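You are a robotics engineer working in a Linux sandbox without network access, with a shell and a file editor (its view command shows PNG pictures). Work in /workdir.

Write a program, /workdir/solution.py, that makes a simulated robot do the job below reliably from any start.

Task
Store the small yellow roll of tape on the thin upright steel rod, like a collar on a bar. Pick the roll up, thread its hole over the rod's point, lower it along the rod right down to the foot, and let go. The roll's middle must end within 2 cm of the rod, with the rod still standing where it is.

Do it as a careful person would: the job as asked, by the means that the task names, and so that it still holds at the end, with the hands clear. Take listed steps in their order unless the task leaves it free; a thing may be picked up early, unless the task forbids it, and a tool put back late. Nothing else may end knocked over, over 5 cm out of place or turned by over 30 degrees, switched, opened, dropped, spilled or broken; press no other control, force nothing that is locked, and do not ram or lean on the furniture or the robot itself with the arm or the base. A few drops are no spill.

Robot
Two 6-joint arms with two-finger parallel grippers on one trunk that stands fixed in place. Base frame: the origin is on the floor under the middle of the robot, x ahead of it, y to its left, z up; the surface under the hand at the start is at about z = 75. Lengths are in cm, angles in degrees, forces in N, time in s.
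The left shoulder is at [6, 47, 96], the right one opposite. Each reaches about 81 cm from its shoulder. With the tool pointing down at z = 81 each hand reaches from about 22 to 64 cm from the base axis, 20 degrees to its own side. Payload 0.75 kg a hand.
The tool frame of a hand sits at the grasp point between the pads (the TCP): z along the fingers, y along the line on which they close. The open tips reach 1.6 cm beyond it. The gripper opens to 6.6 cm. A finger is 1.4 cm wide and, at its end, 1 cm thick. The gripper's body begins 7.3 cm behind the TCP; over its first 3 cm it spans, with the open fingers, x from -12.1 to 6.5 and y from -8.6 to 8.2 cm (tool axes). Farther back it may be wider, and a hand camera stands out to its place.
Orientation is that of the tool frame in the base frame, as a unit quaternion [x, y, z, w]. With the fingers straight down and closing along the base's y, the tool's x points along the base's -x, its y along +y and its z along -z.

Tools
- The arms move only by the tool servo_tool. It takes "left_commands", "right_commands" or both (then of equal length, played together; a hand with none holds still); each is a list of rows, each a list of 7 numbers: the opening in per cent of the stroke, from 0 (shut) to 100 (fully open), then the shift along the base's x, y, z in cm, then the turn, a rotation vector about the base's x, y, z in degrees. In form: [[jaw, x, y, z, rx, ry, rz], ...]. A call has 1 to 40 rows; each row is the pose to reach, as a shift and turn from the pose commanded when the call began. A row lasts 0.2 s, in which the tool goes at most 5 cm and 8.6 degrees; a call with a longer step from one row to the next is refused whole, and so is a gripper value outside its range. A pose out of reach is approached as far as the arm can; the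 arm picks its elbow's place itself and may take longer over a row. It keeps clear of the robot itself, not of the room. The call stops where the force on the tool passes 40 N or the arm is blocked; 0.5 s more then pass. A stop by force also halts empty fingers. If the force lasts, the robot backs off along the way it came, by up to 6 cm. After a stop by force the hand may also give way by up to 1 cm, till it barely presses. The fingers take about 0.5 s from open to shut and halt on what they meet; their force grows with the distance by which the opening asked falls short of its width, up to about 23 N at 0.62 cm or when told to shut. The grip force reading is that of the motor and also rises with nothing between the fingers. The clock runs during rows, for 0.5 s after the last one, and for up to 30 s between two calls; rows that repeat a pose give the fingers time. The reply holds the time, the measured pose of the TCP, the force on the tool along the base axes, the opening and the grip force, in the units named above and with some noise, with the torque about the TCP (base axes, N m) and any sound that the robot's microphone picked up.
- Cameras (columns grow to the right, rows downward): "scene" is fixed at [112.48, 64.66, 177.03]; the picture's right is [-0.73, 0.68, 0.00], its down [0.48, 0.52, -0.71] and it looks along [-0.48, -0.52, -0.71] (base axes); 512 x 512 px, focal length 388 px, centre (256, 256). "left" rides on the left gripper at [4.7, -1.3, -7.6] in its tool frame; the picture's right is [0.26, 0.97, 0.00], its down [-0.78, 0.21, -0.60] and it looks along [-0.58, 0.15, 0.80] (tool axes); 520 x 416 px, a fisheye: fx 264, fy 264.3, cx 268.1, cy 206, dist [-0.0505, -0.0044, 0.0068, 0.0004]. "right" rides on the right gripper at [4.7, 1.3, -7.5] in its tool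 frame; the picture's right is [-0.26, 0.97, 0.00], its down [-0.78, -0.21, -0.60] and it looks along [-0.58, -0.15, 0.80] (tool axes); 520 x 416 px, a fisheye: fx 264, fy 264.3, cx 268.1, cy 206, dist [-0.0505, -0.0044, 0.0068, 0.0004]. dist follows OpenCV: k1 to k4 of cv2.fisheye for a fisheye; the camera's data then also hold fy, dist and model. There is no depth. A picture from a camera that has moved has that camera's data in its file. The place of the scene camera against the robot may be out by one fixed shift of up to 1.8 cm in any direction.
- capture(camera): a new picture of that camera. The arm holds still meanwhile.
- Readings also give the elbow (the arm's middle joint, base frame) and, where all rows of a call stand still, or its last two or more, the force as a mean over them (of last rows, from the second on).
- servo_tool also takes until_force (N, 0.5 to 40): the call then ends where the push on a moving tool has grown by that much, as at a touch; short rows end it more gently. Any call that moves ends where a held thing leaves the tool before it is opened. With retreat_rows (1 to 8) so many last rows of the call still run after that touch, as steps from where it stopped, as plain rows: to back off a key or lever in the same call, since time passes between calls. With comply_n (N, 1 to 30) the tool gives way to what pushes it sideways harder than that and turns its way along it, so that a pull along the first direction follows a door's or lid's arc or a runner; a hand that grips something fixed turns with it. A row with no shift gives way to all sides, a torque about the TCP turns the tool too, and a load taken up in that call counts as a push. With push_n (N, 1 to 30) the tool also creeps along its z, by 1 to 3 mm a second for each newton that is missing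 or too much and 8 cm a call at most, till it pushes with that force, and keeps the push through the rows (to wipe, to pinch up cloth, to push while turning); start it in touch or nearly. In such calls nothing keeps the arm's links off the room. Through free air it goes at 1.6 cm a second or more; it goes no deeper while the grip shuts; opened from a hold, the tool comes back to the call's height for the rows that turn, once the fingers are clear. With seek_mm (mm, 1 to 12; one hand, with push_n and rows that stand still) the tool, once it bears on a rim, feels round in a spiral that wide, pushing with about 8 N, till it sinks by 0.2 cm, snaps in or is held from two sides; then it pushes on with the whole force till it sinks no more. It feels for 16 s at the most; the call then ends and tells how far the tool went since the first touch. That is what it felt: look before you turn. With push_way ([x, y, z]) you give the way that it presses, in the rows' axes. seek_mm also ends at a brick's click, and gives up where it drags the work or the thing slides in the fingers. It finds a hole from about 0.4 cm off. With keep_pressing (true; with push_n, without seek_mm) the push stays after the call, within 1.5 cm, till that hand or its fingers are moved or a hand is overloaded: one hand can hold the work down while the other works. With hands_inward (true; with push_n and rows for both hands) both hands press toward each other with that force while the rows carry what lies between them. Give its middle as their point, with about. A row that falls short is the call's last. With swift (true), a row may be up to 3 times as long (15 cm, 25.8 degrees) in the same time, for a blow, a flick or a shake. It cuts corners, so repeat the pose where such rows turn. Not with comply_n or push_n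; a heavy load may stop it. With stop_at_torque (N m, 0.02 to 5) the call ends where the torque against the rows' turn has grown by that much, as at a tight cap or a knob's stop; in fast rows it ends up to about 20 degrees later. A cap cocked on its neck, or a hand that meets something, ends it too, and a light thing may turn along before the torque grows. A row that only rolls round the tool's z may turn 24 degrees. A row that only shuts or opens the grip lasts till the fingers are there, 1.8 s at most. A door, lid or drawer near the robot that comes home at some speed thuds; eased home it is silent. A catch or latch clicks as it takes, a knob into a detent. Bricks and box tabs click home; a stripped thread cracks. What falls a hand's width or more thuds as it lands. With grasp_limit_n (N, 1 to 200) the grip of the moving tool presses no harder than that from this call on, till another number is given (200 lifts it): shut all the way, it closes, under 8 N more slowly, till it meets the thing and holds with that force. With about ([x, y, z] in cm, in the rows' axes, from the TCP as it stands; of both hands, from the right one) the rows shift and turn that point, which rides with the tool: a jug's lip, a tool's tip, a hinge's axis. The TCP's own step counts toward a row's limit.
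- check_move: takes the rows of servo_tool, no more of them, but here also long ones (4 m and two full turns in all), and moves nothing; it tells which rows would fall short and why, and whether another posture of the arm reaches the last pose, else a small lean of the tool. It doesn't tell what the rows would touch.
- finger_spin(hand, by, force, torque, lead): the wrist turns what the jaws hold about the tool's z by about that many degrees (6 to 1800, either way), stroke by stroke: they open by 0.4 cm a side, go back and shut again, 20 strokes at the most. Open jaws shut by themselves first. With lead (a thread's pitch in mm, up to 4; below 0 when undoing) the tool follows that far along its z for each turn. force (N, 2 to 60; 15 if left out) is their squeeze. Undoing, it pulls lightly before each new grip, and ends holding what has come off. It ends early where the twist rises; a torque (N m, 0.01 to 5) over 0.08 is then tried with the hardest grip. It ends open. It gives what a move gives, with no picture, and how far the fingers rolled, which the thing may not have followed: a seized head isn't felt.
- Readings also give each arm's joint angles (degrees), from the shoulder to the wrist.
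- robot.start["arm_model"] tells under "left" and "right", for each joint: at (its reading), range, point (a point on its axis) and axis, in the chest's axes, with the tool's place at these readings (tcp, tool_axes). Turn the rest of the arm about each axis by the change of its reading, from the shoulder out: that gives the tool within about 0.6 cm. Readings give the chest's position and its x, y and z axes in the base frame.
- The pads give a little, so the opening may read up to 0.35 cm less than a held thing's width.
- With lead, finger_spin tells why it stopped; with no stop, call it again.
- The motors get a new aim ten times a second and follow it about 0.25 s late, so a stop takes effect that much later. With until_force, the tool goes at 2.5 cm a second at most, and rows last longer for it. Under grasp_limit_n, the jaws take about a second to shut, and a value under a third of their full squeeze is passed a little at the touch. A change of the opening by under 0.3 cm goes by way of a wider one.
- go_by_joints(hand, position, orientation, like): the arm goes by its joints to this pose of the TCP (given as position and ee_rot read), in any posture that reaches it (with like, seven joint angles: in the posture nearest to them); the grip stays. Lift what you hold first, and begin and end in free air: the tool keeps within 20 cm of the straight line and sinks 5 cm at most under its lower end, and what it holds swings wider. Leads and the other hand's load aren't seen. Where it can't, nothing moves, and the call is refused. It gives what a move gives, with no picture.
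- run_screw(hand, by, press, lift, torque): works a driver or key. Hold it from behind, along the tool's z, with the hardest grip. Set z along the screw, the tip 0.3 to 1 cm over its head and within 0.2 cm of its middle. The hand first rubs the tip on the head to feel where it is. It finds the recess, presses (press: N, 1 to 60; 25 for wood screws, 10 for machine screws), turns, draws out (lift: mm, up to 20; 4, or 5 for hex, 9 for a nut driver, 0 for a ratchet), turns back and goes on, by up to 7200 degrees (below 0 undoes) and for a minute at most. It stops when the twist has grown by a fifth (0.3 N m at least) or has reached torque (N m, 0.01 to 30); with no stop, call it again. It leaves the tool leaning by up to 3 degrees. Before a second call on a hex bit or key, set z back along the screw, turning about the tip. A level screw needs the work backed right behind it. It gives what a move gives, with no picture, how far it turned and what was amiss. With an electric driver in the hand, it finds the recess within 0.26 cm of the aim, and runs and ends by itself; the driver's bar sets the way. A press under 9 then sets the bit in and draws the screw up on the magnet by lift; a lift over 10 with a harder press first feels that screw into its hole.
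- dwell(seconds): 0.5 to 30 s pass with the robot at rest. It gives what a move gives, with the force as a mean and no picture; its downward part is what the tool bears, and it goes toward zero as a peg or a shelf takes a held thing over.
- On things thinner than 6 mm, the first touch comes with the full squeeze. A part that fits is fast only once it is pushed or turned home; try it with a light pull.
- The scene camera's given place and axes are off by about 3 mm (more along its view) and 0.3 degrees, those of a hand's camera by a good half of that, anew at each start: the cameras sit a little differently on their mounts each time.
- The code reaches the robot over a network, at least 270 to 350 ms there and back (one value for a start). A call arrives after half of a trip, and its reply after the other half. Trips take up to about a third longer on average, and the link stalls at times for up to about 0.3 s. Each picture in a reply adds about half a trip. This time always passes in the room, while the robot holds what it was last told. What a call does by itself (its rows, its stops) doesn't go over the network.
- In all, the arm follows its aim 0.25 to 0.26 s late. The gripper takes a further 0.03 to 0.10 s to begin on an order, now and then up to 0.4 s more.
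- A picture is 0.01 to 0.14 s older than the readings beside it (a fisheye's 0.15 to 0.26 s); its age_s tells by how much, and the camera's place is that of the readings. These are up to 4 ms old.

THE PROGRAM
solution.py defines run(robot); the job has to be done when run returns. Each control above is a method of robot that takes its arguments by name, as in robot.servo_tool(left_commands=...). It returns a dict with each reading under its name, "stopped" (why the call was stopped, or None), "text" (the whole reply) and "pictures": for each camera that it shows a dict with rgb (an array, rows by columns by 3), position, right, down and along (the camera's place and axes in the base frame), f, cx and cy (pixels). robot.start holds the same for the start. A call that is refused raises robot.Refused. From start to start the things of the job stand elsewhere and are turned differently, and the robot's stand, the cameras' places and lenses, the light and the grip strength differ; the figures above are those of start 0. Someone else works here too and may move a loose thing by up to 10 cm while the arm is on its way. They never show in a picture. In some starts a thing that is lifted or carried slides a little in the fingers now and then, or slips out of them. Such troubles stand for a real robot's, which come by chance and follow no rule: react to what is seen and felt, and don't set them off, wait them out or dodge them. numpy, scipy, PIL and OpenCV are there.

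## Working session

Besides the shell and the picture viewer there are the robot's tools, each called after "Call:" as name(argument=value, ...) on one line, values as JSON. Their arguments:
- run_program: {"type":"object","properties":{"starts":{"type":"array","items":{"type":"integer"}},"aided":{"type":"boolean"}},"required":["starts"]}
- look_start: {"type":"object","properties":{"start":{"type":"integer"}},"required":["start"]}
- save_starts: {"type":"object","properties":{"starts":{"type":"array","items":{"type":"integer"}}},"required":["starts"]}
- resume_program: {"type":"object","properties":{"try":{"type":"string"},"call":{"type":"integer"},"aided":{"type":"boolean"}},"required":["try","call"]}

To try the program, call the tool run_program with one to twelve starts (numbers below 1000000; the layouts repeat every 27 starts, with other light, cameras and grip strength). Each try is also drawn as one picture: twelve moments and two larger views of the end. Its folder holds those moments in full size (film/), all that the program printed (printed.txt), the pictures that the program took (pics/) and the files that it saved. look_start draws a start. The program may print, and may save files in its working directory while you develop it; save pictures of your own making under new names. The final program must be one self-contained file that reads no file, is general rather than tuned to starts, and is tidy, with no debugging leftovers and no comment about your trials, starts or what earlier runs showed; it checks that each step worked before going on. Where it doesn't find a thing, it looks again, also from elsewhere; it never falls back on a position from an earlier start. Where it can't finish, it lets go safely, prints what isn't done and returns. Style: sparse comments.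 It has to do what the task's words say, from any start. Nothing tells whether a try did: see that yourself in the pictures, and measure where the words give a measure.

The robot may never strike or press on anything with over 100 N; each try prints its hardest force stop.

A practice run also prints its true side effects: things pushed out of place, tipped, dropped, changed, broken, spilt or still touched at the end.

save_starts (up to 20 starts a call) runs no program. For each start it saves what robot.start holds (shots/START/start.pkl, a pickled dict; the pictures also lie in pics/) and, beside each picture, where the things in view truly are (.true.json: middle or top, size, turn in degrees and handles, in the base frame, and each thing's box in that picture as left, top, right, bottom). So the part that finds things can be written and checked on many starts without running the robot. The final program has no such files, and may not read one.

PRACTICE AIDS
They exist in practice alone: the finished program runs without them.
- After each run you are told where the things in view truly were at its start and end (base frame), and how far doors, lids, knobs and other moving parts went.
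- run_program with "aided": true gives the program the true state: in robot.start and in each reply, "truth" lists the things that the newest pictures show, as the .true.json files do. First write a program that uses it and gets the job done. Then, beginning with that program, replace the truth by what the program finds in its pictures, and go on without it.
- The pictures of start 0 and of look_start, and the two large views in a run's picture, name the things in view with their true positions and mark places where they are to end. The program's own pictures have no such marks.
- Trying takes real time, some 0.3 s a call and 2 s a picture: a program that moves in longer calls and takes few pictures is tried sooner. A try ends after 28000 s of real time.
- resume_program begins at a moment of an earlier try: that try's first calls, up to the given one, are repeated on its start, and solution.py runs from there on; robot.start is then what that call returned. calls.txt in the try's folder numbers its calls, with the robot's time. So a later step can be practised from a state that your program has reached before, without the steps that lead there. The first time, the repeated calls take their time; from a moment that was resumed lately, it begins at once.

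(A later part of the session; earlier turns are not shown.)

```bash
cd /workdir && cat build.sh && wc -l src/*.py && cat src/a_see.py
```

```text
cat src/a_see.py src/b_arm.py src/c_job.py src/z_debug.py > solution.py
  381 src/a_see.py
  204 src/b_arm.py
  440 src/c_job.py
   36 src/y_drop.py
   42 src/y_stand.py
    8 src/z_debug.py
 1111 total
"""Put the yellow roll of tape over the upright rod and lower it to the rod's foot.

The rod is taller than the fingers are long, so the roll is gripped across its
diameter with the hand leaning back: the rod then passes in front of the hand's
body. Every picture is registered to the grid of holes in the table top, which
takes out the error of the arm's readings. Lengths in cm, angles in degrees.
"""
import itertools
from collections import namedtuple

import cv2
import numpy as np
from scipy import ndimage
from scipy.optimize import least_squares
from scipy.spatial.transform import Rotation

UP = np.array([0.0, 0.0, 1.0])
TABLE = 75.0
GRID_STEP, GRID_HOLE_R = 10.0, 1.4
ROLL_R, CORE_R, ROLL_HOLE_R, ROLL_H = 3.1, 2.0, 1.72, 1.9
ROD_R, ROD_H, FOOT_R, FOOT_H = 0.3, 13.7, 2.0, 0.8
BLUE_R, BLUE_H = 5.6, 2.5


def unit(v):
    return v / (np.linalg.norm(v, axis=-1, keepdims=True) + 1e-12)


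def turn(rotvec):
    return Rotation.from_rotvec(rotvec, degrees=True).as_matrix()


def angle_between(a, b):
    return np.degrees(np.arccos(np.clip(np.dot(unit(a), unit(b)), -1, 1)))


def lattice(*axes):
    return np.stack(np.meshgrid(*axes, indexing="ij"), -1).reshape(-1, len(axes))


def span(half, step):
    n = round(half / step)
    return np.arange(-n, n + 1) * step


def at_height(xy, z):
    xy = np.asarray(xy, float)[..., :2]
    return np.concatenate([xy, np.full(xy.shape[:-1] + (1,), z)], -1)


def sample(image, uv):
    flat = np.nan_to_num(uv.reshape(-1, 2)).clip(-1e4, 1e4).astype(np.float32)
    padded = np.pad(flat, ((0, -len(flat) % 512), (0, 0))).reshape(-1, 512, 2)
    out = cv2.remap(image, padded, None, cv2.INTER_LINEAR, borderMode=cv2.BORDER_REPLICATE)
    return out.reshape((-1,) + image.shape[2:])[:len(flat)].reshape(uv.shape[:-1] + image.shape[2:])


class View:
    """A picture with its lens and pose; the columns of R are the camera's axes."""

    def __init__(self, picture):
        self.rgb = np.asarray(picture["rgb"], np.float32)[..., :3]
        self.C = np.array(picture["position"], float)
        axes = np.array([picture["right"], picture["down"], picture["along"]], float).T
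        self.R = Rotation.from_matrix(axes).as_matrix()
        self.f = np.array([picture["f"], picture.get("fy", picture["f"])], float)
        self.centre = np.array([picture["cx"], picture["cy"]], float)
        self.dist = picture["dist"] if picture.get("model") == "fisheye" else None
        lit = (self.rgb.max(2) > 6) | (self.dist is None)
        lit = ndimage.binary_erosion(ndimage.binary_fill_holes(lit), iterations=3)
        self.lit = lit.astype(np.float32)

    def stretch(self, theta):
        k, t = self.dist, theta ** 2
        return 1 + t * (k[0] + t * (k[1] + t * (k[2] + t * k[3])))

    def project(self, points):
        p = (points - self.C) @ self.R
        if self.dist is None:
            return self.centre + self.f * p[..., :2] / np.maximum(p[..., 2:], 1e-3)
        r = np.hypot(p[..., 0], p[..., 1]) + 1e-9
        theta = np.minimum(np.arctan2(r, p[..., 2]), 1.6)
        return self.centre + self.f * p[..., :2] * (theta * self.stretch(theta) / r)[..., None]

    def rays(self, uv):
        xy = (np.asarray(uv, float) - self.centre) / self.f
        r = np.linalg.norm(xy, axis=-1, keepdims=True) + 1e-9
        theta = np.arctan(r) if self.dist is None else r
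        for _ in range(0 if self.dist is None else 6):
            theta = r / self.stretch(theta)
        return np.concatenate([xy / r * np.sin(theta), np.cos(theta)], -1) @ self.R.T

    def meet(self, rays, z):
        return self.C + rays * ((z - self.C[2]) / np.minimum(rays[..., 2:], -1e-3))

    def shows(self, uv):
        return sample(self.lit, uv) > 0.99

    def from_above(self, z, step):
        """The plane at height z as a map: its points, their colours, and which are in view."""
        xs, ys = np.arange(10, 105, step), np.arange(-68, 68, step)
        points = at_height(lattice(xs, ys), z).reshape(len(xs), len(ys), 3)
        uv = self.project(points)
        return points, sample(self.rgb, uv), self.shows(uv)


# ---------------------------------------------------------------- the table's grid of holes

def ring_response(image, radius):
    """How well the edges round each pixel follow a circle of this radius, from -1 to 1."""
    image = cv2.GaussianBlur(image, (0, 0), 0.7)
    g0, g1 = cv2.Sobel(image, cv2.CV_32F, 0, 1), cv2.Sobel(image, cv2.CV_32F, 1, 0)
    j00, j11, j01 = (g0 * g0).sum(2), (g1 * g1).sum(2), (g0 * g1).sum(2)
    weight = 1 / (j00 + j11 + 40 ** 2)
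    k = int(radius + 4)
    a0, a1 = np.mgrid[-k:k + 1, -k:k + 1]
    ring = np.exp(-(np.hypot(a0, a1) - radius) ** 2 / 1.3)
    ring, twice = ring / ring.sum(), 2 * np.arctan2(a1, a0)
    return (cv2.filter2D((j00 - j11) * weight, -1, ring * np.cos(twice))
            + cv2.filter2D(2 * j01 * weight, -1, ring * np.sin(twice)))


def find_holes(view, step=0.2):
    points, image, seen = view.from_above(TABLE, step)
    score = ring_response(image, GRID_HOLE_R / step)
    peaks = (score == ndimage.maximum_filter(score, 25)) & (score > 0.33) & seen
    i, j = np.nonzero(peaks[1:-1, 1:-1])
    i, j = i + 1, j + 1
    holes = points[i, j]
    for axis, (di, dj) in enumerate(((1, 0), (0, 1))):
        before, after = score[i - di, j - dj], score[i + di, j + dj]
        holes[:, axis] += step * (before - after) / (2 * (before + after - 2 * score[i, j]) - 1e-9)
    return holes


class Grid:
    """The holes of the table top, used as a map to correct camera poses."""

    def __init__(self, holes):
        middle = np.median(holes[:, :2], 0)
        best = -1
        for angle, scale in lattice(span(45, 0.25), 1 + span(0.04, 0.005)):
            axes = turn(angle * UP)[:2, :2]
            waves = np.exp(2j * np.pi * scale * (holes[:, :2] - middle) @ axes / GRID_STEP).sum(0)
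            if np.abs(waves).sum() > best:
                best, self.axes = np.abs(waves).sum(), axes
                self.origin = middle + axes @ np.angle(waves) * GRID_STEP / (2 * np.pi)

    def cells(self, points):
        return (points[..., :2] - self.origin) @ self.axes / GRID_STEP

    def nearest(self, points):
        return at_height(self.origin + np.round(self.cells(points)) @ self.axes.T * GRID_STEP, TABLE)

    def register(self, view, doubt_deg, doubt_cm):
        """Corrects the view's pose; leaves it and returns False if the holes don't confirm one."""
        R0, C0 = view.R, view.C
        matched = 0
        for round_ in range(2 if doubt_deg < 5 else 3):
            holes = find_holes(view)
            if len(holes) < 8:
                matched = 0
                break
            rays = unit(holes - view.C)
            if round_ == 0:
                rays = self.align(view, rays, doubt_deg)
            for tolerance in (0.8, 0.35, 0.15):
                rays, errors = self.refine(view, rays, tolerance, C0, doubt_cm)
            matched = (errors < 0.4).sum()
        tilt = np.degrees(Rotation.from_matrix(view.R @ R0.T).magnitude())
        good = (matched >= max(9, 0.35 * len(holes)) and tilt < 1.6 * doubt_deg
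                and np.linalg.norm(view.C - C0) < 2 * doubt_cm)
        if not good:
            view.R, view.C = R0, C0
        return bool(good)

    def align(self, view, rays, doubt_deg):
        steps = np.linspace(-doubt_deg, doubt_deg, 15)
        turns = turn(lattice(steps, steps, steps))
        cells = self.cells(view.meet(np.einsum("nij,mj->nmi", turns, rays), TABLE))
        waves = (np.exp(2j * np.pi * cells) * np.abs(rays[:, 2:])).sum(1)
        best = np.abs(waves).sum(1).argmax()
        view.R = turns[best] @ view.R
        view.C = view.C - at_height(self.axes @ np.angle(waves[best]) * GRID_STEP / (2 * np.pi), 0)
        return rays @ turns[best].T

    def refine(self, view, rays, tolerance, C0, doubt_cm):
        targets = self.nearest(view.meet(rays, TABLE))

        def residuals(x):
            off = np.degrees(rays @ turn(x[:3]).T - unit(targets - view.C - x[3:]))
            return np.r_[off.ravel(), 0.05 * (view.C + x[3:] - C0) / doubt_cm]

        fit = least_squares(residuals, np.zeros(6), loss="cauchy", f_scale=tolerance, max_nfev=25)
        view.R, view.C = turn(fit.x[:3]) @ view.R, view.C + fit.x[3:]
        return rays @ turn(fit.x[:3]).T, np.linalg.norm(fit.fun[:-3].reshape(-1, 3), axis=1)


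# ---------------------------------------------------------------- the rod and the blue roll

def rod_score(view, places, levels=12):
    """Evidence for a dark upright line of the rod's size at each place, up to 1."""
    grey = np.log(cv2.GaussianBlur(view.rgb.mean(2), (0, 0), 0.5) + 8)
    heights = np.r_[np.linspace(FOOT_H + 0.9, ROD_H - 0.7, levels), -1.5, ROD_H + 0.7, ROD_H + 1.7]
    weights = np.r_[np.full(levels, 1 / levels), -0.06, -0.06, -0.06]
    base = at_height(places, TABLE)
    side = unit(np.cross(UP, base - view.C))
    total = np.zeros(len(places))
    for height, weight in zip(heights, weights):
        middle = view.project(base + height * UP)
        across = view.project(base + height * UP + ROD_R * side) - middle
        radius = np.linalg.norm(across, axis=1, keepdims=True) + 1e-9
        inner, outer = across * np.maximum(1 - 1.5 / radius, 0), across * (1 + 1.5 / radius)
        contrast = np.minimum(*[sample(grey, middle + s * outer) - sample(grey, middle + s * inner)
                                for s in (-1, 1)])
        total += weight * np.tanh(contrast / 0.15).clip(-0.3 if weight > 0 else 0) * view.shows(middle)
    return total


def locate_rod(views, near, reach, step):
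    """The place within reach of near that best explains the views, and its score in each."""
    places = near[:2] + lattice(span(reach, step), span(reach, step))
    best = places[sum(rod_score(v, places) for v in views).argmax()]
    places = best + lattice(span(3 * step, step / 5), span(3 * step, step / 5))
    total = sum(rod_score(v, places, 30) for v in views)
    place = np.average(places, 0, np.exp((total - total.max()) / 0.03))
    return place, np.array([rod_score(v, place[None], 30)[0] for v in views])


def find_blue_roll(view, step=0.4):
    points, image, seen = view.from_above(TABLE + BLUE_H, step)
    blue = (image[..., 2] - image[..., :2].mean(2)) / (image[..., 2] + 25) * seen
    r = np.hypot(*np.mgrid[-20:21, -20:21]) * step
    ring, core, around = (r > 4.3) & (r < 5.3), (r > 2.8) & (r < 3.8), (r > 6.2) & (r < 8)
    mean = [cv2.filter2D(blue, -1, m / m.sum()) for m in (ring, core, around)]
    score = np.minimum(mean[0] - mean[1], 2 * (mean[0] - mean[2]))
    best = np.unravel_index(score.argmax(), score.shape)
    return points[best][:2], score[best]


# ---------------------------------------------------------------- the yellow roll

Roll = namedtuple("Roll", "centre axis quality")


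def half_height(cos_tilt):
    """How far a tilted roll's middle is above its lowest edge."""
    return ROLL_H / 2 * np.abs(cos_tilt) + ROLL_R * np.sqrt(np.maximum(1 - cos_tilt ** 2, 0))


def yellow_patch(view):
    """Pixel at the middle of the yellow patch whose size best suits the roll on the table."""
    r, g, b = np.moveaxis(cv2.GaussianBlur(view.rgb, (0, 0), 0.6), 2, 0)
    low = np.minimum(r, g)
    strong = (low - b > 0.36 * low) & (low - b > 28) & (g > 0.72 * r)
    pale = (low > 200) & (low - b > 18)
    labels, count = ndimage.label(cv2.dilate((strong | pale).astype(np.uint8), np.ones((3, 3), np.uint8)))
    best, best_score = None, 0.15
    for k in np.nonzero(np.bincount(labels[strong], minlength=count + 1) > 25)[0]:
        pixels = np.argwhere((labels == k) & (strong | pale))[:, ::-1].astype(np.float32)
        hull = cv2.moments(cv2.convexHull(pixels))
        if hull["m00"] < 20:
            continue
        middle = np.array([hull["m10"], hull["m01"]]) / hull["m00"]
        ray = view.rays(middle)
        place = view.meet(ray, TABLE + ROLL_H / 2)
        area = np.pi * ROLL_R ** 2 * -ray[2] + 2 * ROLL_R * ROLL_H * np.hypot(ray[0], ray[1])
        ratio = len(pixels) / max(area * (view.f[0] / np.linalg.norm(place - view.C)) ** 2, 1e-6)
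        score = min(ratio, 1 / ratio ** 2)
        if 10 < place[0] < 105 and abs(place[1]) < 68 and score > best_score:
            best, best_score = middle, score
    return best


class RollFitter:
    """Fits the edges of a roll to one picture."""

    WALL, RIM, FACE = 0, 1, 2
    NEAR, AROUND, INNER = np.radians(span(84, 6)), np.radians(span(176, 8)), np.radians(np.arange(0, 360, 30))
    # The edges in turn: the wall's two sides, its far end, its rim, the face's outline, the core, the hole.
    COUNTS = [8, len(NEAR), len(NEAR), len(AROUND), len(INNER), len(INNER)]
    KIND = np.repeat([WALL, WALL, RIM, FACE, FACE, FACE], COUNTS)
    RADIUS = np.repeat([ROLL_R] * 4 + [CORE_R, ROLL_HOLE_R], COUNTS)[:, None]
    HEIGHT = ROLL_H * np.r_[np.tile([-0.3, -0.1, 0.1, 0.3], 2), np.repeat([-0.5] + [0.5] * 4, COUNTS[1:])][:, None]

    def __init__(self, view):
        self.view = view
        r, g, b = np.moveaxis(cv2.GaussianBlur(view.rgb, (0, 0), 0.7), 2, 0)
        self.features = np.dstack([(np.minimum(r, g) - b) / 30, g / 60, (r + g - 1.2 * b) / 80])

    def outline(self, centres, axes):
        """Pixels on the roll's edges, unit steps across them away from the yellow, and visibility."""
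        eye = self.view.C - centres
        axes = axes * np.where((eye * axes).sum(1, keepdims=True) < 0, -1, 1)
        above = (eye * axes).sum(1, keepdims=True)
        level = eye - above * axes
        half = np.arccos(np.minimum(ROLL_R / (np.linalg.norm(level, axis=1, keepdims=True) + 1e-9), 1))
        sides, rings = half * np.repeat([-1, 1], 4), np.r_[self.NEAR, self.NEAR, self.AROUND, self.INNER, self.INNER]
        t = np.hstack([sides, np.tile(rings, (len(half), 1))])[..., None]
        wall, face = np.abs(self.NEAR) < 0.96 * half, above > ROLL_H / 2 + 0.4
        shown = np.hstack([np.abs(sides) > 0.5, wall, wall, face & (np.abs(self.AROUND) > half),
                           np.tile(face, 2 * len(self.INNER))])
        e1, axes = unit(level)[:, None], axes[:, None]
        e2 = np.cross(axes, e1)
        points = centres[:, None] + self.RADIUS * (np.cos(t) * e1 + np.sin(t) * e2) + self.HEIGHT * axes
        along = (np.cos(t) * e2 - np.sin(t) * e1) * np.where(self.RADIUS < ROLL_R, -1, 1)
        along[:, :4], along[:, 4:8] = -axes, axes
        uv = self.view.project(points)
        tangent = unit(self.view.project(points + 0.01 * along) - uv)
        return uv, np.stack([-tangent[..., 1], tangent[..., 0]], -1), shown & self.view.shows(uv)

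    def contrast(self, uv, normal, width):
        step = sample(self.features, uv - width * normal) - sample(self.features, uv + width * normal)
        step[..., self.RIM] = np.abs(step[..., self.RIM])
        return step[..., np.arange(len(self.KIND)), self.KIND]

    def best_of(self, centres, axes, width):
        uv, normal, visible = self.outline(centres, np.broadcast_to(axes, centres.shape))
        return (np.tanh(self.contrast(uv, normal, width)).clip(0) * visible).sum(1).argmax()

    def refine(self, pose_of, x):
        """pose_of(x) gives a centre and an axis; x is tuned to the edges found near its outline."""
        def outline(x):
            return [a[0] for a in self.outline(*[p[None] for p in pose_of(x)])]

        for reach in (5, 3, 2, 2):
            uv, normal, visible = outline(x)
            shifts = span(reach, 0.2)
            profile = self.contrast(uv + shifts[:, None, None] * normal, normal, 1.2)
            peak = profile.argmax(0)
            found = visible & (profile.max(0) > 0.25) & (peak > 0) & (peak < len(shifts) - 1)
            if found.sum() < 15:
                return Roll(*pose_of(x), 0.0)
            edges = uv + shifts[peak, None] * normal
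            fit = least_squares(lambda y: ((outline(y)[0] - edges) * normal).sum(1)[found], x,
                                loss="cauchy", f_scale=0.8, max_nfev=15)
            x = fit.x
        return Roll(*pose_of(x), (np.abs(fit.fun) < 1.5).sum() / max(visible.sum(), 70))

    def search(self, pose_of, x, steps):
        for scale, width in ((1.0, 4.5), (0.3, 2.5)):
            tries = x + scale * steps
            x = tries[self.best_of(*pose_of(tries), width)]
        return self.refine(pose_of, x)

    def near(self, centre, axis):
        """The roll within a couple of centimetres of this centre."""
        steps = lattice(span(1.5, 0.25), span(1.5, 0.25), span(0.6, 0.2))
        return self.free(self.search(lambda x: (x, axis), centre, steps).centre, axis)

    def free(self, centre, axis):
        """The roll within a few millimetres of this centre and a few degrees of this axis."""
        def pose_of(x):
            return x[..., :3], unit(axis + x[..., 3:] @ across)

        across = np.linalg.svd(axis[None])[2][1:]
        steps = lattice(*[span(0.3, 0.3)] * 3, *[span(0.12, 0.04)] * 2)
        return self.search(pose_of, np.r_[centre, 0, 0], steps)

    def tilted(self, pixel):
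        """The roll in any attitude with its lowest edge on the table, seen round this pixel."""
        angles = lattice(np.arange(10, 91, 10), np.arange(0, 360, 15))
        axes = Rotation.from_euler("yz", angles, degrees=True).apply(UP)
        rays = self.view.rays(pixel + lattice(span(6, 3), span(6, 3)))
        centres = self.view.meet(rays, TABLE + half_height(axes[:, 2])[:, None, None]).reshape(-1, 3)
        axes = np.repeat(axes, len(rays), 0)
        best = self.best_of(centres, axes, 3)
        return self.free(centres[best], axes[best])

    def held(self, tcp, R, centre, lean):
        """The roll between the pads, near a centre and a lean that are given in the tool's axes."""
        def pose_of(x):
            axis = np.stack([-np.sin(np.radians(x[..., 3])), 0 * x[..., 3], -np.cos(np.radians(x[..., 3]))], -1)
            return tcp + x[..., :3] @ R.T, axis @ R.T

        steps, rolls = lattice(span(1.2, 0.2), [0], span(1.2, 0.2), span(20, 4)), []
        for pivoted in (0, 36, -36, 72, -72):
            rolls.append(self.search(pose_of, np.r_[centre, lean + pivoted], steps))
            if rolls[-1].quality > 0.7:
                break
        return max(rolls, key=lambda roll: roll.quality)
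```

```bash
cd /workdir && cat src/b_arm.py
```

```text
# ---------------------------------------------------------------- the arms

# yaw is the hand's heading about the vertical, lean its angle from straight down.
Pose = namedtuple("Pose", "tcp yaw lean")

LEAN = 52.0
GRIP = np.array([0.3, 0.0, 0.95])
TRAVEL_Z = 98.0
# SHUT gives the full squeeze on the roll, yet can't pinch the rod should the roll slip out.
OPEN, SHUT = 100.0, 60.0
LINK, HAND = 30.3, 20.0
FINGER_TIP_Z, FINGER_CORNER_X, PAD_HALF_WIDTH = 1.6, 0.85, 0.7
TRUNK_X, TRUNK_Z = 18.0, 83.5

# The open hand as boxes in the tool's axes: x from, x to, half width in y, z from, z to.
HAND_BOXES = np.array([
    [-1.0, 0.9, 4.6, 0.0, 1.6], [-1.5, 1.2, 5.8, -2.0, 0.0], [-2.0, 1.6, 7.2, -4.0, -2.0],
    [-3.0, 2.5, 8.4, -7.3, -4.0], [-5.0, 6.5, 8.6, -10.5, -7.3], [-12.1, 0.0, 3.5, -13.5, -7.3],
    [-6.0, 4.0, 3.5, -23.0, -10.5]])


class Retry(Exception):
    """A step didn't work out; the job goes on from a fresh look."""


class Stuck(Exception):
    """The job can't be finished."""


def tool_axes(yaw, lean):
    return Rotation.from_euler("ZY", [yaw, 180 - lean], degrees=True).as_matrix()


def heading(R):
    return unit(np.cross(R[:, 1], UP))


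def pose_at(centre, grip, yaw, lean=LEAN, back=0.0, up=0.0):
    """The pose that brings the hand's point grip to centre, or stands back and up from there."""
    R = tool_axes(yaw, lean)
    return Pose(centre - R @ grip - back * heading(R) + up * UP, yaw, lean)


class Arm:
    """One arm; tcp and R are where its tool truly is, by the readings and the last picture."""

    def __init__(self, robot, side, grid):
        self.robot, self.side, self.grid = robot, side, grid
        start = robot.start
        self.shoulder = np.add(start["chest position"], start["arm_model"][side]["point"][1])
        self.twist, self.offset, self.registered = np.eye(3), np.zeros(3), False
        self.jaw = OPEN
        self.read(start)
        view = View(start["pictures"][side])
        self.mount_R, self.mount_at = self.R.T @ view.R, self.R.T @ (view.C - self.tcp)
        self.mount_fix, self.tip_samples = np.zeros(3), []

    def read(self, reply):
        self.tcp = np.array(reply[self.side + "_position"]) + self.offset
        self.R = Rotation.from_quat(reply[self.side + "_ee_rot"]).as_matrix() @ self.twist
        self.width = reply[self.side + "_gripper_width"]

    def bearing(self, point):
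        return np.degrees(np.arctan2(point[1] - self.shoulder[1], point[0] - self.shoulder[0]))

    def pose(self):
        ahead, bearing = heading(self.R), self.bearing(self.tcp)
        swing = (np.degrees(np.arctan2(ahead[1], ahead[0])) - bearing + 180) % 360 - 180
        return Pose(self.tcp, bearing + swing, np.degrees(np.arctan2(self.R[:, 2] @ ahead, -self.R[2, 2])))

    def play(self, path):
        """Runs through (tcp, R) pairs. Reckoned from the measured pose, the arm's lag cancels out."""
        tcp, R, held = self.tcp, self.R, self.holds()
        path = path + path[-1:]
        for first in range(0, len(path), 40):
            part = path[first:first + 40]
            rows = [[self.jaw, *(p - tcp), *Rotation.from_matrix(r @ R.T).as_rotvec(degrees=True)] for p, r in part]
            try:
                reply = self.robot.servo_tool(**{self.side + "_commands": np.array(rows).tolist()})
            except self.robot.Refused as reason:
                raise Retry(f"the {self.side} arm refused a move: {reason}")
            self.read(reply)
            tcp, R = part[-1]
            debug(f"  move {self.side} t={reply['t']} to={tcp} miss={self.tcp - tcp} turn={Rotation.from_matrix(R.T @ self.R).as_rotvec(degrees=True)} w={self.width} F={reply[self.side + '_ft_force']} q={np.round(reply[self.side + '_joint angles'])}")
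            if held and not self.holds():
                debug(reply["stopped"])
                raise Retry("the roll slipped out")
            if reply["stopped"]:
                raise Retry(f"the {self.side} arm was stopped: {reply['stopped']}")
            if "out of reach" in reply["text"] or np.linalg.norm(self.tcp - tcp) > 6:
                debug(reply["text"])
                raise Retry(f"the {self.side} arm fell short of its goal")

    def move(self, *goals, speed=4.0):
        last, path = self.pose(), []
        rest = Rotation.from_matrix(tool_axes(last.yaw, last.lean).T @ self.R).as_rotvec(degrees=True)
        for goal in goals:
            angle = np.hypot(goal.yaw - last.yaw, goal.lean - last.lean) + np.linalg.norm(rest)
            count = int(max(np.linalg.norm(goal.tcp - last.tcp) / speed, angle / (1.6 * max(speed, 2)))) + 1
            for k in np.arange(1, count + 1) / count:
                tcp, yaw, lean = [a + k * (b - a) for a, b in zip(last, goal)]
                path.append((tcp, tool_axes(yaw, lean) @ turn((1 - k) * rest)))
            last, rest = goal, np.zeros(3)
        self.play(path)

    def shift(self, step, speed=1.0):
        count = int(np.linalg.norm(step) / speed) + 1
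        self.play([(self.tcp + step * k / count, self.R) for k in range(1, count + 1)])

    def set_jaw(self, opening):
        self.jaw = opening
        self.play([(self.tcp, self.R)] * 4)

    def holds(self):
        return self.jaw == SHUT and -0.65 < self.width - 2 * ROLL_R < 0.25

    def above(self, pose, z=TRAVEL_Z):
        """The travelling pose over this one: steep enough to see the table and keep the wrist bent down."""
        lean = np.interp(np.linalg.norm((pose.tcp - self.shoulder)[:2]), [58, 70], [35, LEAN])
        return Pose(at_height(pose.tcp, z), pose.yaw, min(float(lean), pose.lean))

    def travel(self, goal):
        if self.tcp[2] < TRAVEL_Z - 2.5:
            self.shift((TRAVEL_Z + 1 - self.tcp[2]) * UP, 2.5)
        here = self.pose()
        steeper = self.above(here, max(here.tcp[2], TRAVEL_Z))
        self.move(*[steeper] * bool(here.lean > steeper.lean + 5), goal, speed=3.0 if self.jaw == SHUT else 4.0)

    def lookout(self, x, y):
        point = np.array([x, y * np.sign(self.shoulder[1]), 104.0])
        if np.linalg.norm(self.tcp - point) > 3:
            self.travel(self.above(Pose(point, self.bearing(point), LEAN), point[2]))

    def park(self):
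        self.lookout(28, 40)

    def look(self, picture=None):
        """A picture with its pose corrected; the arm's own corrections are renewed from it."""
        view = View(picture or self.robot.capture(camera=self.side)["pictures"][self.side])
        read_R = view.R @ self.mount_R.T
        read_tcp = view.C - read_R @ self.mount_at
        if self.width > 6.5 and read_tcp[2] > TABLE + 7:
            self.calibrate_fingers(view, read_tcp, read_R)
        mount = self.mount_at + self.mount_fix
        view.R = read_R @ self.twist @ self.mount_R
        view.C = read_tcp + self.offset + read_R @ self.twist @ mount
        height = view.C[2] - TABLE
        doubts = [(3, 0.8)] * bool(self.registered and height > 5) + [(9, 2.5), (15, 2.5)] * bool(height > 9)
        view.registered = any(self.grid.register(view, *doubt) for doubt in doubts)
        self.R = view.R @ self.mount_R.T
        self.tcp = view.C - self.R @ mount
        self.twist, self.offset = read_R.T @ self.R, self.tcp - read_tcp
        self.registered |= view.registered
        debug(f"  look {self.side} reg={view.registered} twist={Rotation.from_matrix(self.twist).as_rotvec(degrees=True)} offset={self.offset} fix={self.mount_fix} tcp={self.tcp}")
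        return view

    def correct(self, error):
        """Takes the tool to be turned by error, in the base axes, from what was thought."""
        self.twist, self.R = self.twist @ self.R.T @ error @ self.R, error @ self.R

    def calibrate_fingers(self, view, tcp, R):
        """Corrects the camera's place on the hand from where the open fingertips show."""
        shifts = span(0.6, 0.01)

        def edge(points, outward):
            line = points + shifts[:, None, None] * np.array(outward)
            colours = sample(view.rgb, view.project(tcp + line @ R.T))
            slope = np.linalg.norm(ndimage.gaussian_filter1d(colours, 4, axis=0, order=1), axis=2)
            return shifts[np.sqrt(slope).mean(1).argmax()]

        half, out = self.width / 2, np.linspace(0.3, 0.9, 9)
        ends = [edge(lattice(np.linspace(-0.15, 0.45, 9), [s * half], [FINGER_TIP_Z]), [0, 1, 0]) for s in (-1, 1)]
        sides = [edge(np.c_[FINGER_CORNER_X - 0.22 * out, s * (half + out), np.full(9, FINGER_TIP_Z)], [1, 0, 0])
                 for s in (-1, 1)]
        middle = np.array([FINGER_CORNER_X, 0, FINGER_TIP_Z])
        seen = middle + [np.mean(sides), np.mean(ends), 0] - self.mount_at
        scale = self.width / (self.width + ends[1] - ends[0])
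        self.tip_samples.append(middle - scale * seen - self.mount_at)
        self.mount_fix = np.median(self.tip_samples, 0).clip(-0.4, 0.4)

    def clearance(self, pose, obstacles):
        """Room left round the hand and forearm, and before the joints' limits (5 degrees count as 1 cm)."""
        R = tool_axes(pose.yaw, pose.lean)
        wrist = pose.tcp - HAND * R[:, 2]
        reach = wrist - self.shoulder
        length, outward = np.linalg.norm(reach), unit(at_height(reach, 0))
        if not 17 < length < 59:
            return -np.inf
        rise = np.arccos(length / 2 / LINK) + np.arcsin(reach[2] / length)
        elbow = self.shoulder + LINK * (np.cos(rise) * outward + np.sin(rise) * UP)
        forearm, across = unit(wrist - elbow), np.cross(UP, outward)
        bent = np.array([np.cross(across, forearm), across, forearm]) @ R
        twist, bend, roll = np.degrees([np.arctan2(bent[1, 2], bent[0, 2]), np.arccos(bent[2, 2]),
                                        np.arctan2(bent[2, 1], -bent[2, 0])])
        joints = min(length - 17, 58.5 - length, min(bend - 10, 106 - bend, 170 - max(abs(twist), abs(roll))) / 5)
        x0, x1, y, z0, z1 = HAND_BOXES.T
        low, high = np.stack([x0, -y, z0], 1), np.stack([x1, y, z1], 1)
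        local = ((obstacles - pose.tcp) @ R)[:, None]
        outside = np.maximum(low - local, local - high)
        hand = np.linalg.norm(outside.clip(0), axis=2) + outside.max(2).clip(None, 0)
        forearm = np.linalg.norm(obstacles[:, None] - np.linspace(wrist, elbow, 12), axis=2) - 3.5
        return min(hand.min(), forearm.min(), joints)
```

```bash
cd /workdir && cat src/c_job.py; cat src/z_debug.py
```

```text
# ---------------------------------------------------------------- the job

Plan = namedtuple("Plan", "arm yaw lean room merit")

# Stations on the way to the roll, as (back, up) from the grip. The later ones lie on one
# line, so that no joint turns back and friction keeps the arm's lag the same.
APPROACH = [(7.0, 8.0), (4.6, 3.0), (2.4, 1.4), (1.0, 0.55), (0.0, 0.0)]
# Headings measured from the line shoulder-roll. Leaning along that line itself, the wrist
# would pass through its straight position, where the arm can't follow.
SWINGS = [s * a for a in range(6, 161, 7) for s in (-1, 1)]
# Steeper grips serve to fetch the roll out of a tight place; it is then gripped anew.
STEEP_LEANS = (32.0, 10.0)
MIN_ROOM, FAIR_ROOM, AMPLE_ROOM = 0.1, 0.7, 2.2
REGRIP_COST, TIGHT_COST = 0.8, 3.0
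FLAT = np.cos(np.radians(11))
# Nearer than this, the roll is drawn in over the table as it is lifted.
EDGE_X = 32.0
TRIES = 12


class Job:
    def __init__(self, robot):
        self.robot = robot
        self.grid = self.map_table()
        self.arms = [Arm(robot, side, self.grid) for side in ("left", "right")]
        self.roll = self.close_look = self.rod = self.blue = None
        self.grip, self.lean, self.hold_seen = GRIP, LEAN, False
        self.tried = []
        for arm in self.arms:
            arm.look(robot.start["pictures"][arm.side])
        # The scene camera's place is less sure than the arms': move the map to agree with them.
        known = [arm for arm in self.arms if arm.registered]
        shift = -at_height(np.mean([a.offset for a in known], 0), 0) if known else np.zeros(3)
        self.grid.origin = self.grid.origin + shift[:2]
        self.scene_pose = (self.scene_pose[0], self.scene_pose[1] + shift)
        for arm in known:
            arm.offset, arm.tcp = arm.offset + shift, arm.tcp + shift

    def map_table(self):
        picture = self.robot.start["pictures"]["scene"]
        for _ in range(3):
            view = View(picture)
            holes = find_holes(view)
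            if len(holes) >= 9:
                grid = Grid(holes)
                if grid.register(view, 1.5, 2.5):
                    self.scene_pose = (view.R, view.C)
                    return grid
            picture = self.robot.capture(camera="scene")["pictures"]["scene"]
        raise Stuck("the table top isn't recognised")

    def scene(self):
        view = View(self.robot.capture(camera="scene")["pictures"]["scene"])
        view.R, view.C = self.scene_pose
        return view

    # ------------------------------------------------------------ looking

    def survey(self):
        """Finds both rolls and the rod, from more places if the first pictures don't do."""
        for arm in self.arms:
            arm.park()
        views = [self.scene()] + [v for v in [arm.look() for arm in self.arms] if v.registered]
        lookouts = [(arm, x, y) for x, y in ((24, 22), (40, 18), (45, 40), (16, 20)) for arm in self.arms]
        while not self.read_table(views):
            if not lookouts:
                raise Stuck("the rod isn't to be seen" if self.rod is None else "the yellow roll isn't to be seen")
            arm, x, y = lookouts.pop(0)
            arm.lookout(x, y)
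            views += [v for v in [arm.look()] if v.registered]
            arm.park()
            views[0] = self.scene()

    def read_table(self, views):
        xs, ys = np.arange(15, 85, 0.3), np.arange(-60, 60, 0.3)
        places = lattice(xs, ys)
        total = sum(ndimage.maximum_filter(rod_score(v, places).reshape(len(xs), -1), 3) for v in views)
        rod, scores = locate_rod(views, places[total.argmax()], 1.0, 0.1)
        self.rod = rod if (scores > 0.3).sum() >= 2 and scores.clip(0).sum() > 1.1 else None
        self.blue = None
        self.update_blue(views)
        spot = next((c for c in map(self.spot_roll, views) if c is not None), None)
        self.roll = None if spot is None else Roll(spot, UP, 0.0)
        if spot is not None and self.close_look and np.linalg.norm((self.close_look.centre - spot)[:2]) < 3.5:
            self.roll = self.close_look
        debug("survey rod", self.rod, scores, "roll", self.roll, "blue", self.blue)
        return self.rod is not None and (self.roll is not None or any(arm.holds() for arm in self.arms))

    def update_blue(self, views):
        place, score = max(map(find_blue_roll, views), key=lambda found: found[1])
        if score > (0.1 if self.blue is None else 0.13):
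            self.blue = place

    @staticmethod
    def spot_roll(view):
        pixel = yellow_patch(view)
        return None if pixel is None else view.meet(view.rays(pixel), TABLE + ROLL_H / 2)

    def measure_roll(self, arm, view, expected):
        """The loose roll from close by. Where the grid is out of view, a lying roll shows the hand what is level."""
        fitter = RollFitter(view)
        roll = fitter.near(expected.centre, expected.axis)
        pixel = yellow_patch(view) if roll.quality < 0.75 else None
        if pixel is not None:
            flat = fitter.near(view.meet(view.rays(pixel), TABLE + ROLL_H / 2), UP)
            roll = max(roll, flat, fitter.tilted(pixel), key=lambda r: r.quality)
        debug("  roll", roll.centre, roll.axis, round(roll.quality, 2))
        self.close_look = None
        if roll.quality < 0.5:
            raise Retry("the roll isn't lying where it was")
        if abs(roll.axis[2]) < FLAT:
            self.close_look = roll
            return roll
        if view.registered or roll.quality < 0.75:
            return roll._replace(axis=UP)
        error = turn(np.degrees(np.cross(roll.axis, UP)) * np.sign(roll.axis[2]))
        arm.correct(error)
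        return Roll(arm.tcp + error @ (roll.centre - arm.tcp), UP, roll.quality)

    def measure_hold(self, arm):
        """Renews where the held roll is in the hand, and the lean of the hand that makes it level."""
        view = arm.look()
        roll = RollFitter(view).held(arm.tcp, arm.R, self.grip, self.lean)
        self.hold_seen = roll.quality > 0.5
        if self.hold_seen:
            self.note_hold(arm, roll)
        debug("  hold", self.grip, round(self.lean, 1), round(roll.quality, 2), "contact", self.contact())
        return view

    def note_hold(self, arm, roll):
        axis = arm.R.T @ roll.axis
        self.grip = arm.R.T @ (roll.centre - arm.tcp)
        self.lean = (np.degrees(np.arctan2(axis[0], axis[2])) + 63) % 180 - 63

    def contact(self):
        """How much of the held roll's height lies on the pads."""
        axis = np.array([np.sin(np.radians(self.lean)), 0, np.cos(np.radians(self.lean))])
        x, _, z = (self.grip + span(ROLL_H / 2, 0.05)[:, None] * axis).T
        return ROLL_H * np.mean((np.abs(x) < PAD_HALF_WIDTH) & (z < FINGER_TIP_Z))

    def check_hold(self, arm):
        view = self.measure_hold(arm)
        if not self.hold_seen or abs(self.lean - LEAN) > 14 or self.contact() < 0.55 or self.grip[2] < 0:
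            raise Retry("the roll sits badly in the fingers")
        return view

    # ------------------------------------------------------------ planning

    def obstacles(self, with_rod):
        circle = turn(np.arange(0, 360, 10)[:, None] * UP)[:, :2, 0]
        points = [lattice([TRUNK_X - 6, TRUNK_X - 3, TRUNK_X], np.arange(-60, 61, 1.5), [TRUNK_Z - 4, TRUNK_Z])]
        if self.blue is not None:
            points += [at_height(self.blue + r * circle, TABLE + h)
                       for r, h in ((BLUE_R, BLUE_H), (BLUE_R, 1.0), (BLUE_R - 1.8, BLUE_H))]
        if with_rod:
            points += [at_height(self.rod + r * circle[::3], TABLE + h)
                       for r, h in [(FOOT_R, FOOT_H)] + [(ROD_R, h) for h in np.linspace(1, ROD_H, 11)]]
        return np.vstack(points)

    def room(self, arm, centre, yaw, lean, obstacles):
        """The least clearance of the hand on its way to and from a roll at centre."""
        stations = [(0, 0)] + APPROACH[:3] + [(0, 4), (0, 9), (0, 15), (0, 22), (7, 14)]
        poses = [pose_at(centre, GRIP, yaw, lean, *station) for station in stations]
        room = np.inf
        for pose in poses + [arm.above(poses[0]), arm.above(poses[1])]:
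            room = min(room, arm.clearance(pose, obstacles))
            if room < MIN_ROOM - 0.5:
                break
        return room

    def plan(self, arm, centre, leans=(LEAN,), axis=UP, with_rod=True):
        """The best way for this arm's hand to stand at a roll; ways that were tried count for less."""
        best, obstacles = Plan(arm, 0.0, LEAN, 0.0, -np.inf), self.obstacles(with_rod)
        stretch = max(np.linalg.norm((centre - arm.shoulder)[:2]) - 62, 0)
        for lean, swing in itertools.product(leans, SWINGS):
            yaw = arm.bearing(centre) + swing
            skew = abs(axis @ tool_axes(yaw, lean)[:, 1])
            tried = sum(p.arm is arm and p.lean == lean and abs(p.yaw - yaw) < 12 and np.linalg.norm(c - centre) < 1.5
                        for p, c in self.tried)
            cost = 0.008 * abs(swing) + 0.015 * abs(lean - LEAN) + 0.02 * stretch + 3 * skew + 0.6 * tried
            if skew < 0.25 and AMPLE_ROOM - cost > best.merit:
                room = min(self.room(arm, centre, yaw, lean, obstacles), AMPLE_ROOM)
                merit = room - cost - TIGHT_COST * (room < FAIR_ROOM)
                if room >= MIN_ROOM and merit > best.merit:
                    best = Plan(arm, yaw, lean, room, merit)
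        return best

    def foot(self):
        return at_height(self.rod, TABLE + FOOT_H + ROLL_H / 2)

    def free_spot(self, giver, lean, taker):
        """A clear place on the table where one hand can put the roll down and one take it up."""
        spots = at_height(lattice(np.arange(32, 57, 3.0), np.arange(-30, 31, 3.0)), TABLE + ROLL_H / 2)
        things = [(self.rod, FOOT_R)] + [(self.blue, BLUE_R)] * (self.blue is not None)

        def promise(spot):
            clear = min(np.linalg.norm(spot[:2] - place) - radius for place, radius in things)
            awkward = max(abs(np.linalg.norm((spot - arm.shoulder)[:2]) - 50) for arm in (giver, taker))
            return min(clear, spot[0] - TRUNK_X - 8, 12) - 0.2 * awkward - 0.05 * np.linalg.norm(spot - giver.tcp)

        best, best_merit = None, -np.inf
        for spot in sorted(spots, key=promise, reverse=True)[:60]:
            way = self.plan(giver, spot, (lean,))
            merit = min(way.merit, self.plan(taker, spot).merit) if way.merit > best_merit else -np.inf
            if merit > best_merit:
                best, best_merit = (spot, way), merit
            if merit > 1.0:
                break
        if best is None:
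            raise Stuck("there is no free place to put the roll down")
        return best

    def check_way(self, plan, centre, with_rod=True):
        if self.room(plan.arm, centre, plan.yaw, plan.lean, self.obstacles(with_rod)) < min(plan.room, FAIR_ROOM) - 0.5:
            raise Retry("something stands in the hand's way")

    # ------------------------------------------------------------ steps

    def pick(self, plan):
        arm, roll, R = plan.arm, self.roll, tool_axes(plan.yaw, plan.lean)
        self.tried.append((plan, roll.centre))

        def station(number):
            return pose_at(roll.centre, GRIP, plan.yaw, plan.lean, *APPROACH[number])

        arm.travel(arm.above(station(0)))
        arm.look()
        scene = self.scene()
        self.update_blue([scene])
        seen = self.spot_roll(scene)
        if seen is not None and np.linalg.norm((seen - roll.centre)[:2]) > 4:
            raise Retry("the roll has been moved")
        self.check_way(plan, roll.centre)
        arm.move(station(0), speed=3.0)
        at = 0
        for _ in range(len(APPROACH) + 5):
            expected, roll = roll, self.measure_roll(arm, arm.look(), roll)
            if np.linalg.norm(roll.centre - expected.centre) > (2.5 if at == 0 else 1.2):
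                raise Retry("the roll has been moved")
            if abs(roll.axis @ R[:, 1]) > 0.33:
                raise Retry("the roll lies askew")
            self.check_way(plan, at_height(roll.centre, TABLE + half_height(roll.axis[2])))
            miss = arm.tcp + (arm.R - R) @ GRIP - station(at).tcp
            ahead, aside, above = miss @ heading(arm.R), miss @ arm.R[:, 1], miss[2]
            debug(f"station {at} miss {ahead:.2f} {aside:.2f} {above:.2f}")
            if at == len(APPROACH) - 1:
                if -0.3 < ahead < 0.55 and above < 0.3:
                    break
            elif at < 2 or abs(aside) < 0.35:
                at += 1
            if at < 3:
                arm.move(station(at), speed=1.0)
            else:
                arm.shift(station(at).tcp - (arm.R - R) @ GRIP - arm.tcp)
        else:
            raise Retry("the fingers don't get round the roll")
        self.note_hold(arm, roll)
        self.close_look = None
        arm.set_jaw(SHUT)
        if not arm.holds():
            raise Retry("the fingers missed the roll")
        at_edge = roll.centre[0] < EDGE_X and heading(R)[0] < 0
        arm.shift(6.5 * (UP - heading(R)) if at_edge else 5.5 * UP)
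        self.measure_hold(arm)
        if self.contact() < 0.9 and roll.axis[2] > FLAT:
            self.lower(plan, roll.centre, [roll.centre[2]])
            self.let_go(arm)
            raise Retry("the roll slid in the fingers")
        self.tried.pop()

    def carrying(self, plan, place, height):
        return pose_at(at_height(place, height), self.grip, plan.yaw, plan.lean)

    def lower(self, plan, place, heights):
        """Lowers the held roll over place through these heights of its middle; it rests at the last."""
        arm = plan.arm

        def gap():
            return (arm.tcp + arm.R @ self.grip)[2] - heights[-1]

        for height in heights:
            arm.move(self.carrying(plan, place, height), speed=1.0)
            self.measure_hold(arm)
            debug("lower", height, arm.tcp + arm.R @ self.grip - at_height(place, height))
        for _ in range(3):
            before = gap()
            if before < 0.12:
                break
            arm.shift(-min(before + 0.1, 1.0) * UP, 0.5)
            if gap() > 0.7 * before:
                break
        if gap() > 1.2:
            raise Retry("the roll doesn't come down")

    def let_go(self, arm):
        arm.set_jaw(OPEN)
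        if arm.width < 2 * ROLL_R + 0.15:
            arm.set_jaw(OPEN)
        back = -heading(arm.R)
        arm.shift(4.5 * UP + 1.0 * back, 0.8)
        arm.shift(6 * UP + 6 * back, 2.0)

    def put_down(self, arm, taker):
        spot, plan = self.free_spot(arm, float(np.clip(self.lean, 5, LEAN + 2)), taker)
        debug("put down at", spot, plan.yaw - arm.bearing(spot), plan.lean)
        arm.travel(arm.above(self.carrying(plan, spot, spot[2])))
        self.measure_hold(arm)
        self.update_blue([self.scene()])
        self.check_way(plan, spot)
        arm.move(self.carrying(plan, spot, TABLE + 9), speed=2.0)
        self.measure_hold(arm)
        rest = TABLE + half_height(np.cos(np.radians(self.lean - plan.lean)))
        self.lower(plan, spot, [rest + 2, rest])
        self.let_go(arm)

    def sight_rod(self, plan):
        """Places the rod from two pictures taken to its left and right."""
        arm, views = plan.arm, []
        stand = pose_at(self.foot(), self.grip, plan.yaw, back=8)
        across = tool_axes(plan.yaw, LEAN)[:, 1]
        for tcp in sorted(stand.tcp + np.outer([-5, 5], across), key=lambda p: np.linalg.norm(p - arm.tcp)):
            arm.travel(arm.above(stand._replace(tcp=tcp)))
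            views.append(self.check_hold(arm))
        rod, scores = locate_rod(views, self.rod, 3.0, 0.1)
        debug("rod", rod, scores)
        if scores.min() < 0.25 or not all(v.registered for v in views):
            self.survey()
            raise Retry("the rod isn't where it was")
        self.rod = rod
        return views

    def level_for_rod(self, plan):
        """The plan with the lean that holds the roll about level and keeps the rod's point off the hand."""
        least = np.degrees(np.arccos((self.grip[2] + 6.7) / (ROD_H - FOOT_H - ROLL_H / 2)))
        return plan._replace(lean=float(np.clip(max(self.lean, least), 49, 56)))

    def thread(self, plan):
        arm = plan.arm
        self.tried.append((plan, self.foot()))
        views = self.sight_rod(plan)
        self.update_blue([self.scene()])
        self.check_way(plan, self.foot(), with_rod=False)
        top, rest = TABLE + ROD_H + ROLL_H / 2, self.foot()[2]
        arm.move(self.carrying(plan, self.rod, top + 6), speed=2.0)
        for gap in (3.0, 1.2, 0.8, 0.8, 0.8):
            plan = self.level_for_rod(plan)
            arm.move(self.carrying(plan, self.rod, top + gap), speed=1.0)
            self.rod, scores = locate_rod(views + [self.check_hold(arm)], self.rod, 0.6, 0.05)
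            miss = arm.tcp + arm.R @ self.grip - at_height(self.rod, top + gap)
            debug("hover", gap, miss, self.rod, scores)
            if scores[-1] < 0.1:
                raise Retry("the rod isn't under the roll")
            if gap < 2 and np.linalg.norm(miss[:2]) < 0.4:
                break
        else:
            raise Retry("the roll doesn't come over the rod's point")
        self.lower(plan, self.rod, [top - 2.5, rest + 6, rest + 2, rest])
        self.let_go(arm)

    def on_foot(self, arm):
        """Whether the hand's camera shows the rod standing, and the roll round it and down at its foot."""
        view = arm.look()
        rod, (score,) = locate_rod([view], self.rod, 0.6, 0.1)
        roll = self.measure_roll(arm, view, Roll(self.foot(), UP, 0.0))
        debug("end", roll, rod, score)
        return (score > 0.25 and np.linalg.norm(roll.centre[:2] - rod) < 1.8
                and abs(roll.axis[2]) > 0.85 and roll.centre[2] < self.foot()[2] + 1.0)

    def attempt(self):
        self.survey()
        threads = [self.plan(arm, self.foot(), with_rod=False) for arm in self.arms]
        thread = max(threads, key=lambda p: p.merit)
        if thread.merit == -np.inf:
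            raise Stuck("the rod is out of reach")
        if np.linalg.norm(self.roll.centre[:2] - self.rod) < ROLL_R:
            arm, stand = thread.arm, pose_at(self.foot(), GRIP, thread.yaw, LEAN, 8, 10)
            arm.travel(arm.above(stand))
            arm.look()
            arm.move(stand, speed=3.0)
            if self.on_foot(arm):
                return True
            self.roll = self.close_look or self.roll

        def direct(pick, thread):
            return pick.arm is thread.arm and pick.lean == LEAN and self.roll.axis[2] > FLAT

        picks = [self.plan(arm, self.roll.centre, leans, self.roll.axis)
                 for arm in self.arms for leans in ((LEAN,), STEEP_LEANS)]
        debug("plans", [(round(p.yaw - p.arm.bearing(c)), p.lean, round(float(p.merit), 2)) for p, c in zip(picks + threads, [self.roll.centre] * 4 + [self.rod] * 2)])
        pick, thread = max(itertools.product(picks, threads),
                           key=lambda pair: pair[0].merit + pair[1].merit + REGRIP_COST * direct(*pair))
        if pick.merit == -np.inf:
            raise Stuck("the roll is out of reach")
        self.pick(pick)
        if not direct(pick, thread):
            self.put_down(pick.arm, thread.arm)
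            return False
        self.thread(thread)
        return self.on_foot(thread.arm)

    def free_hands(self):
        for arm in self.arms:
            if arm.holds():
                self.put_down(arm, arm)
            elif arm.jaw == SHUT:
                arm.set_jaw(OPEN)
            if arm.tcp[2] < TABLE + 5:
                arm.shift(5 * UP - 2 * heading(arm.R))

    def work(self):
        for _ in range(TRIES):
            try:
                self.free_hands()
                if self.attempt():
                    return
            except Retry as reason:
                print("trying again:", reason)
                debug("RETRY", reason)
        raise Stuck("too many tries")

    def withdraw(self):
        for step in [self.free_hands] + [arm.park for arm in self.arms]:
            try:
                step()
            except (Retry, Stuck) as reason:
                print("trouble in taking the hands clear:", reason)


def run(robot):
    job = None
    try:
        job = Job(robot)
        job.work()
        print("done: the roll lies round the rod, on its foot")
    except Stuck as reason:
        print("not done, the roll isn't on the rod:", reason)
    if job:
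        job.withdraw()


np.set_printoptions(precision=2, suppress=True, linewidth=220)
_fh = open("debug.txt", "w")


def debug(*a):
    print(*a, file=_fh, flush=True)
```

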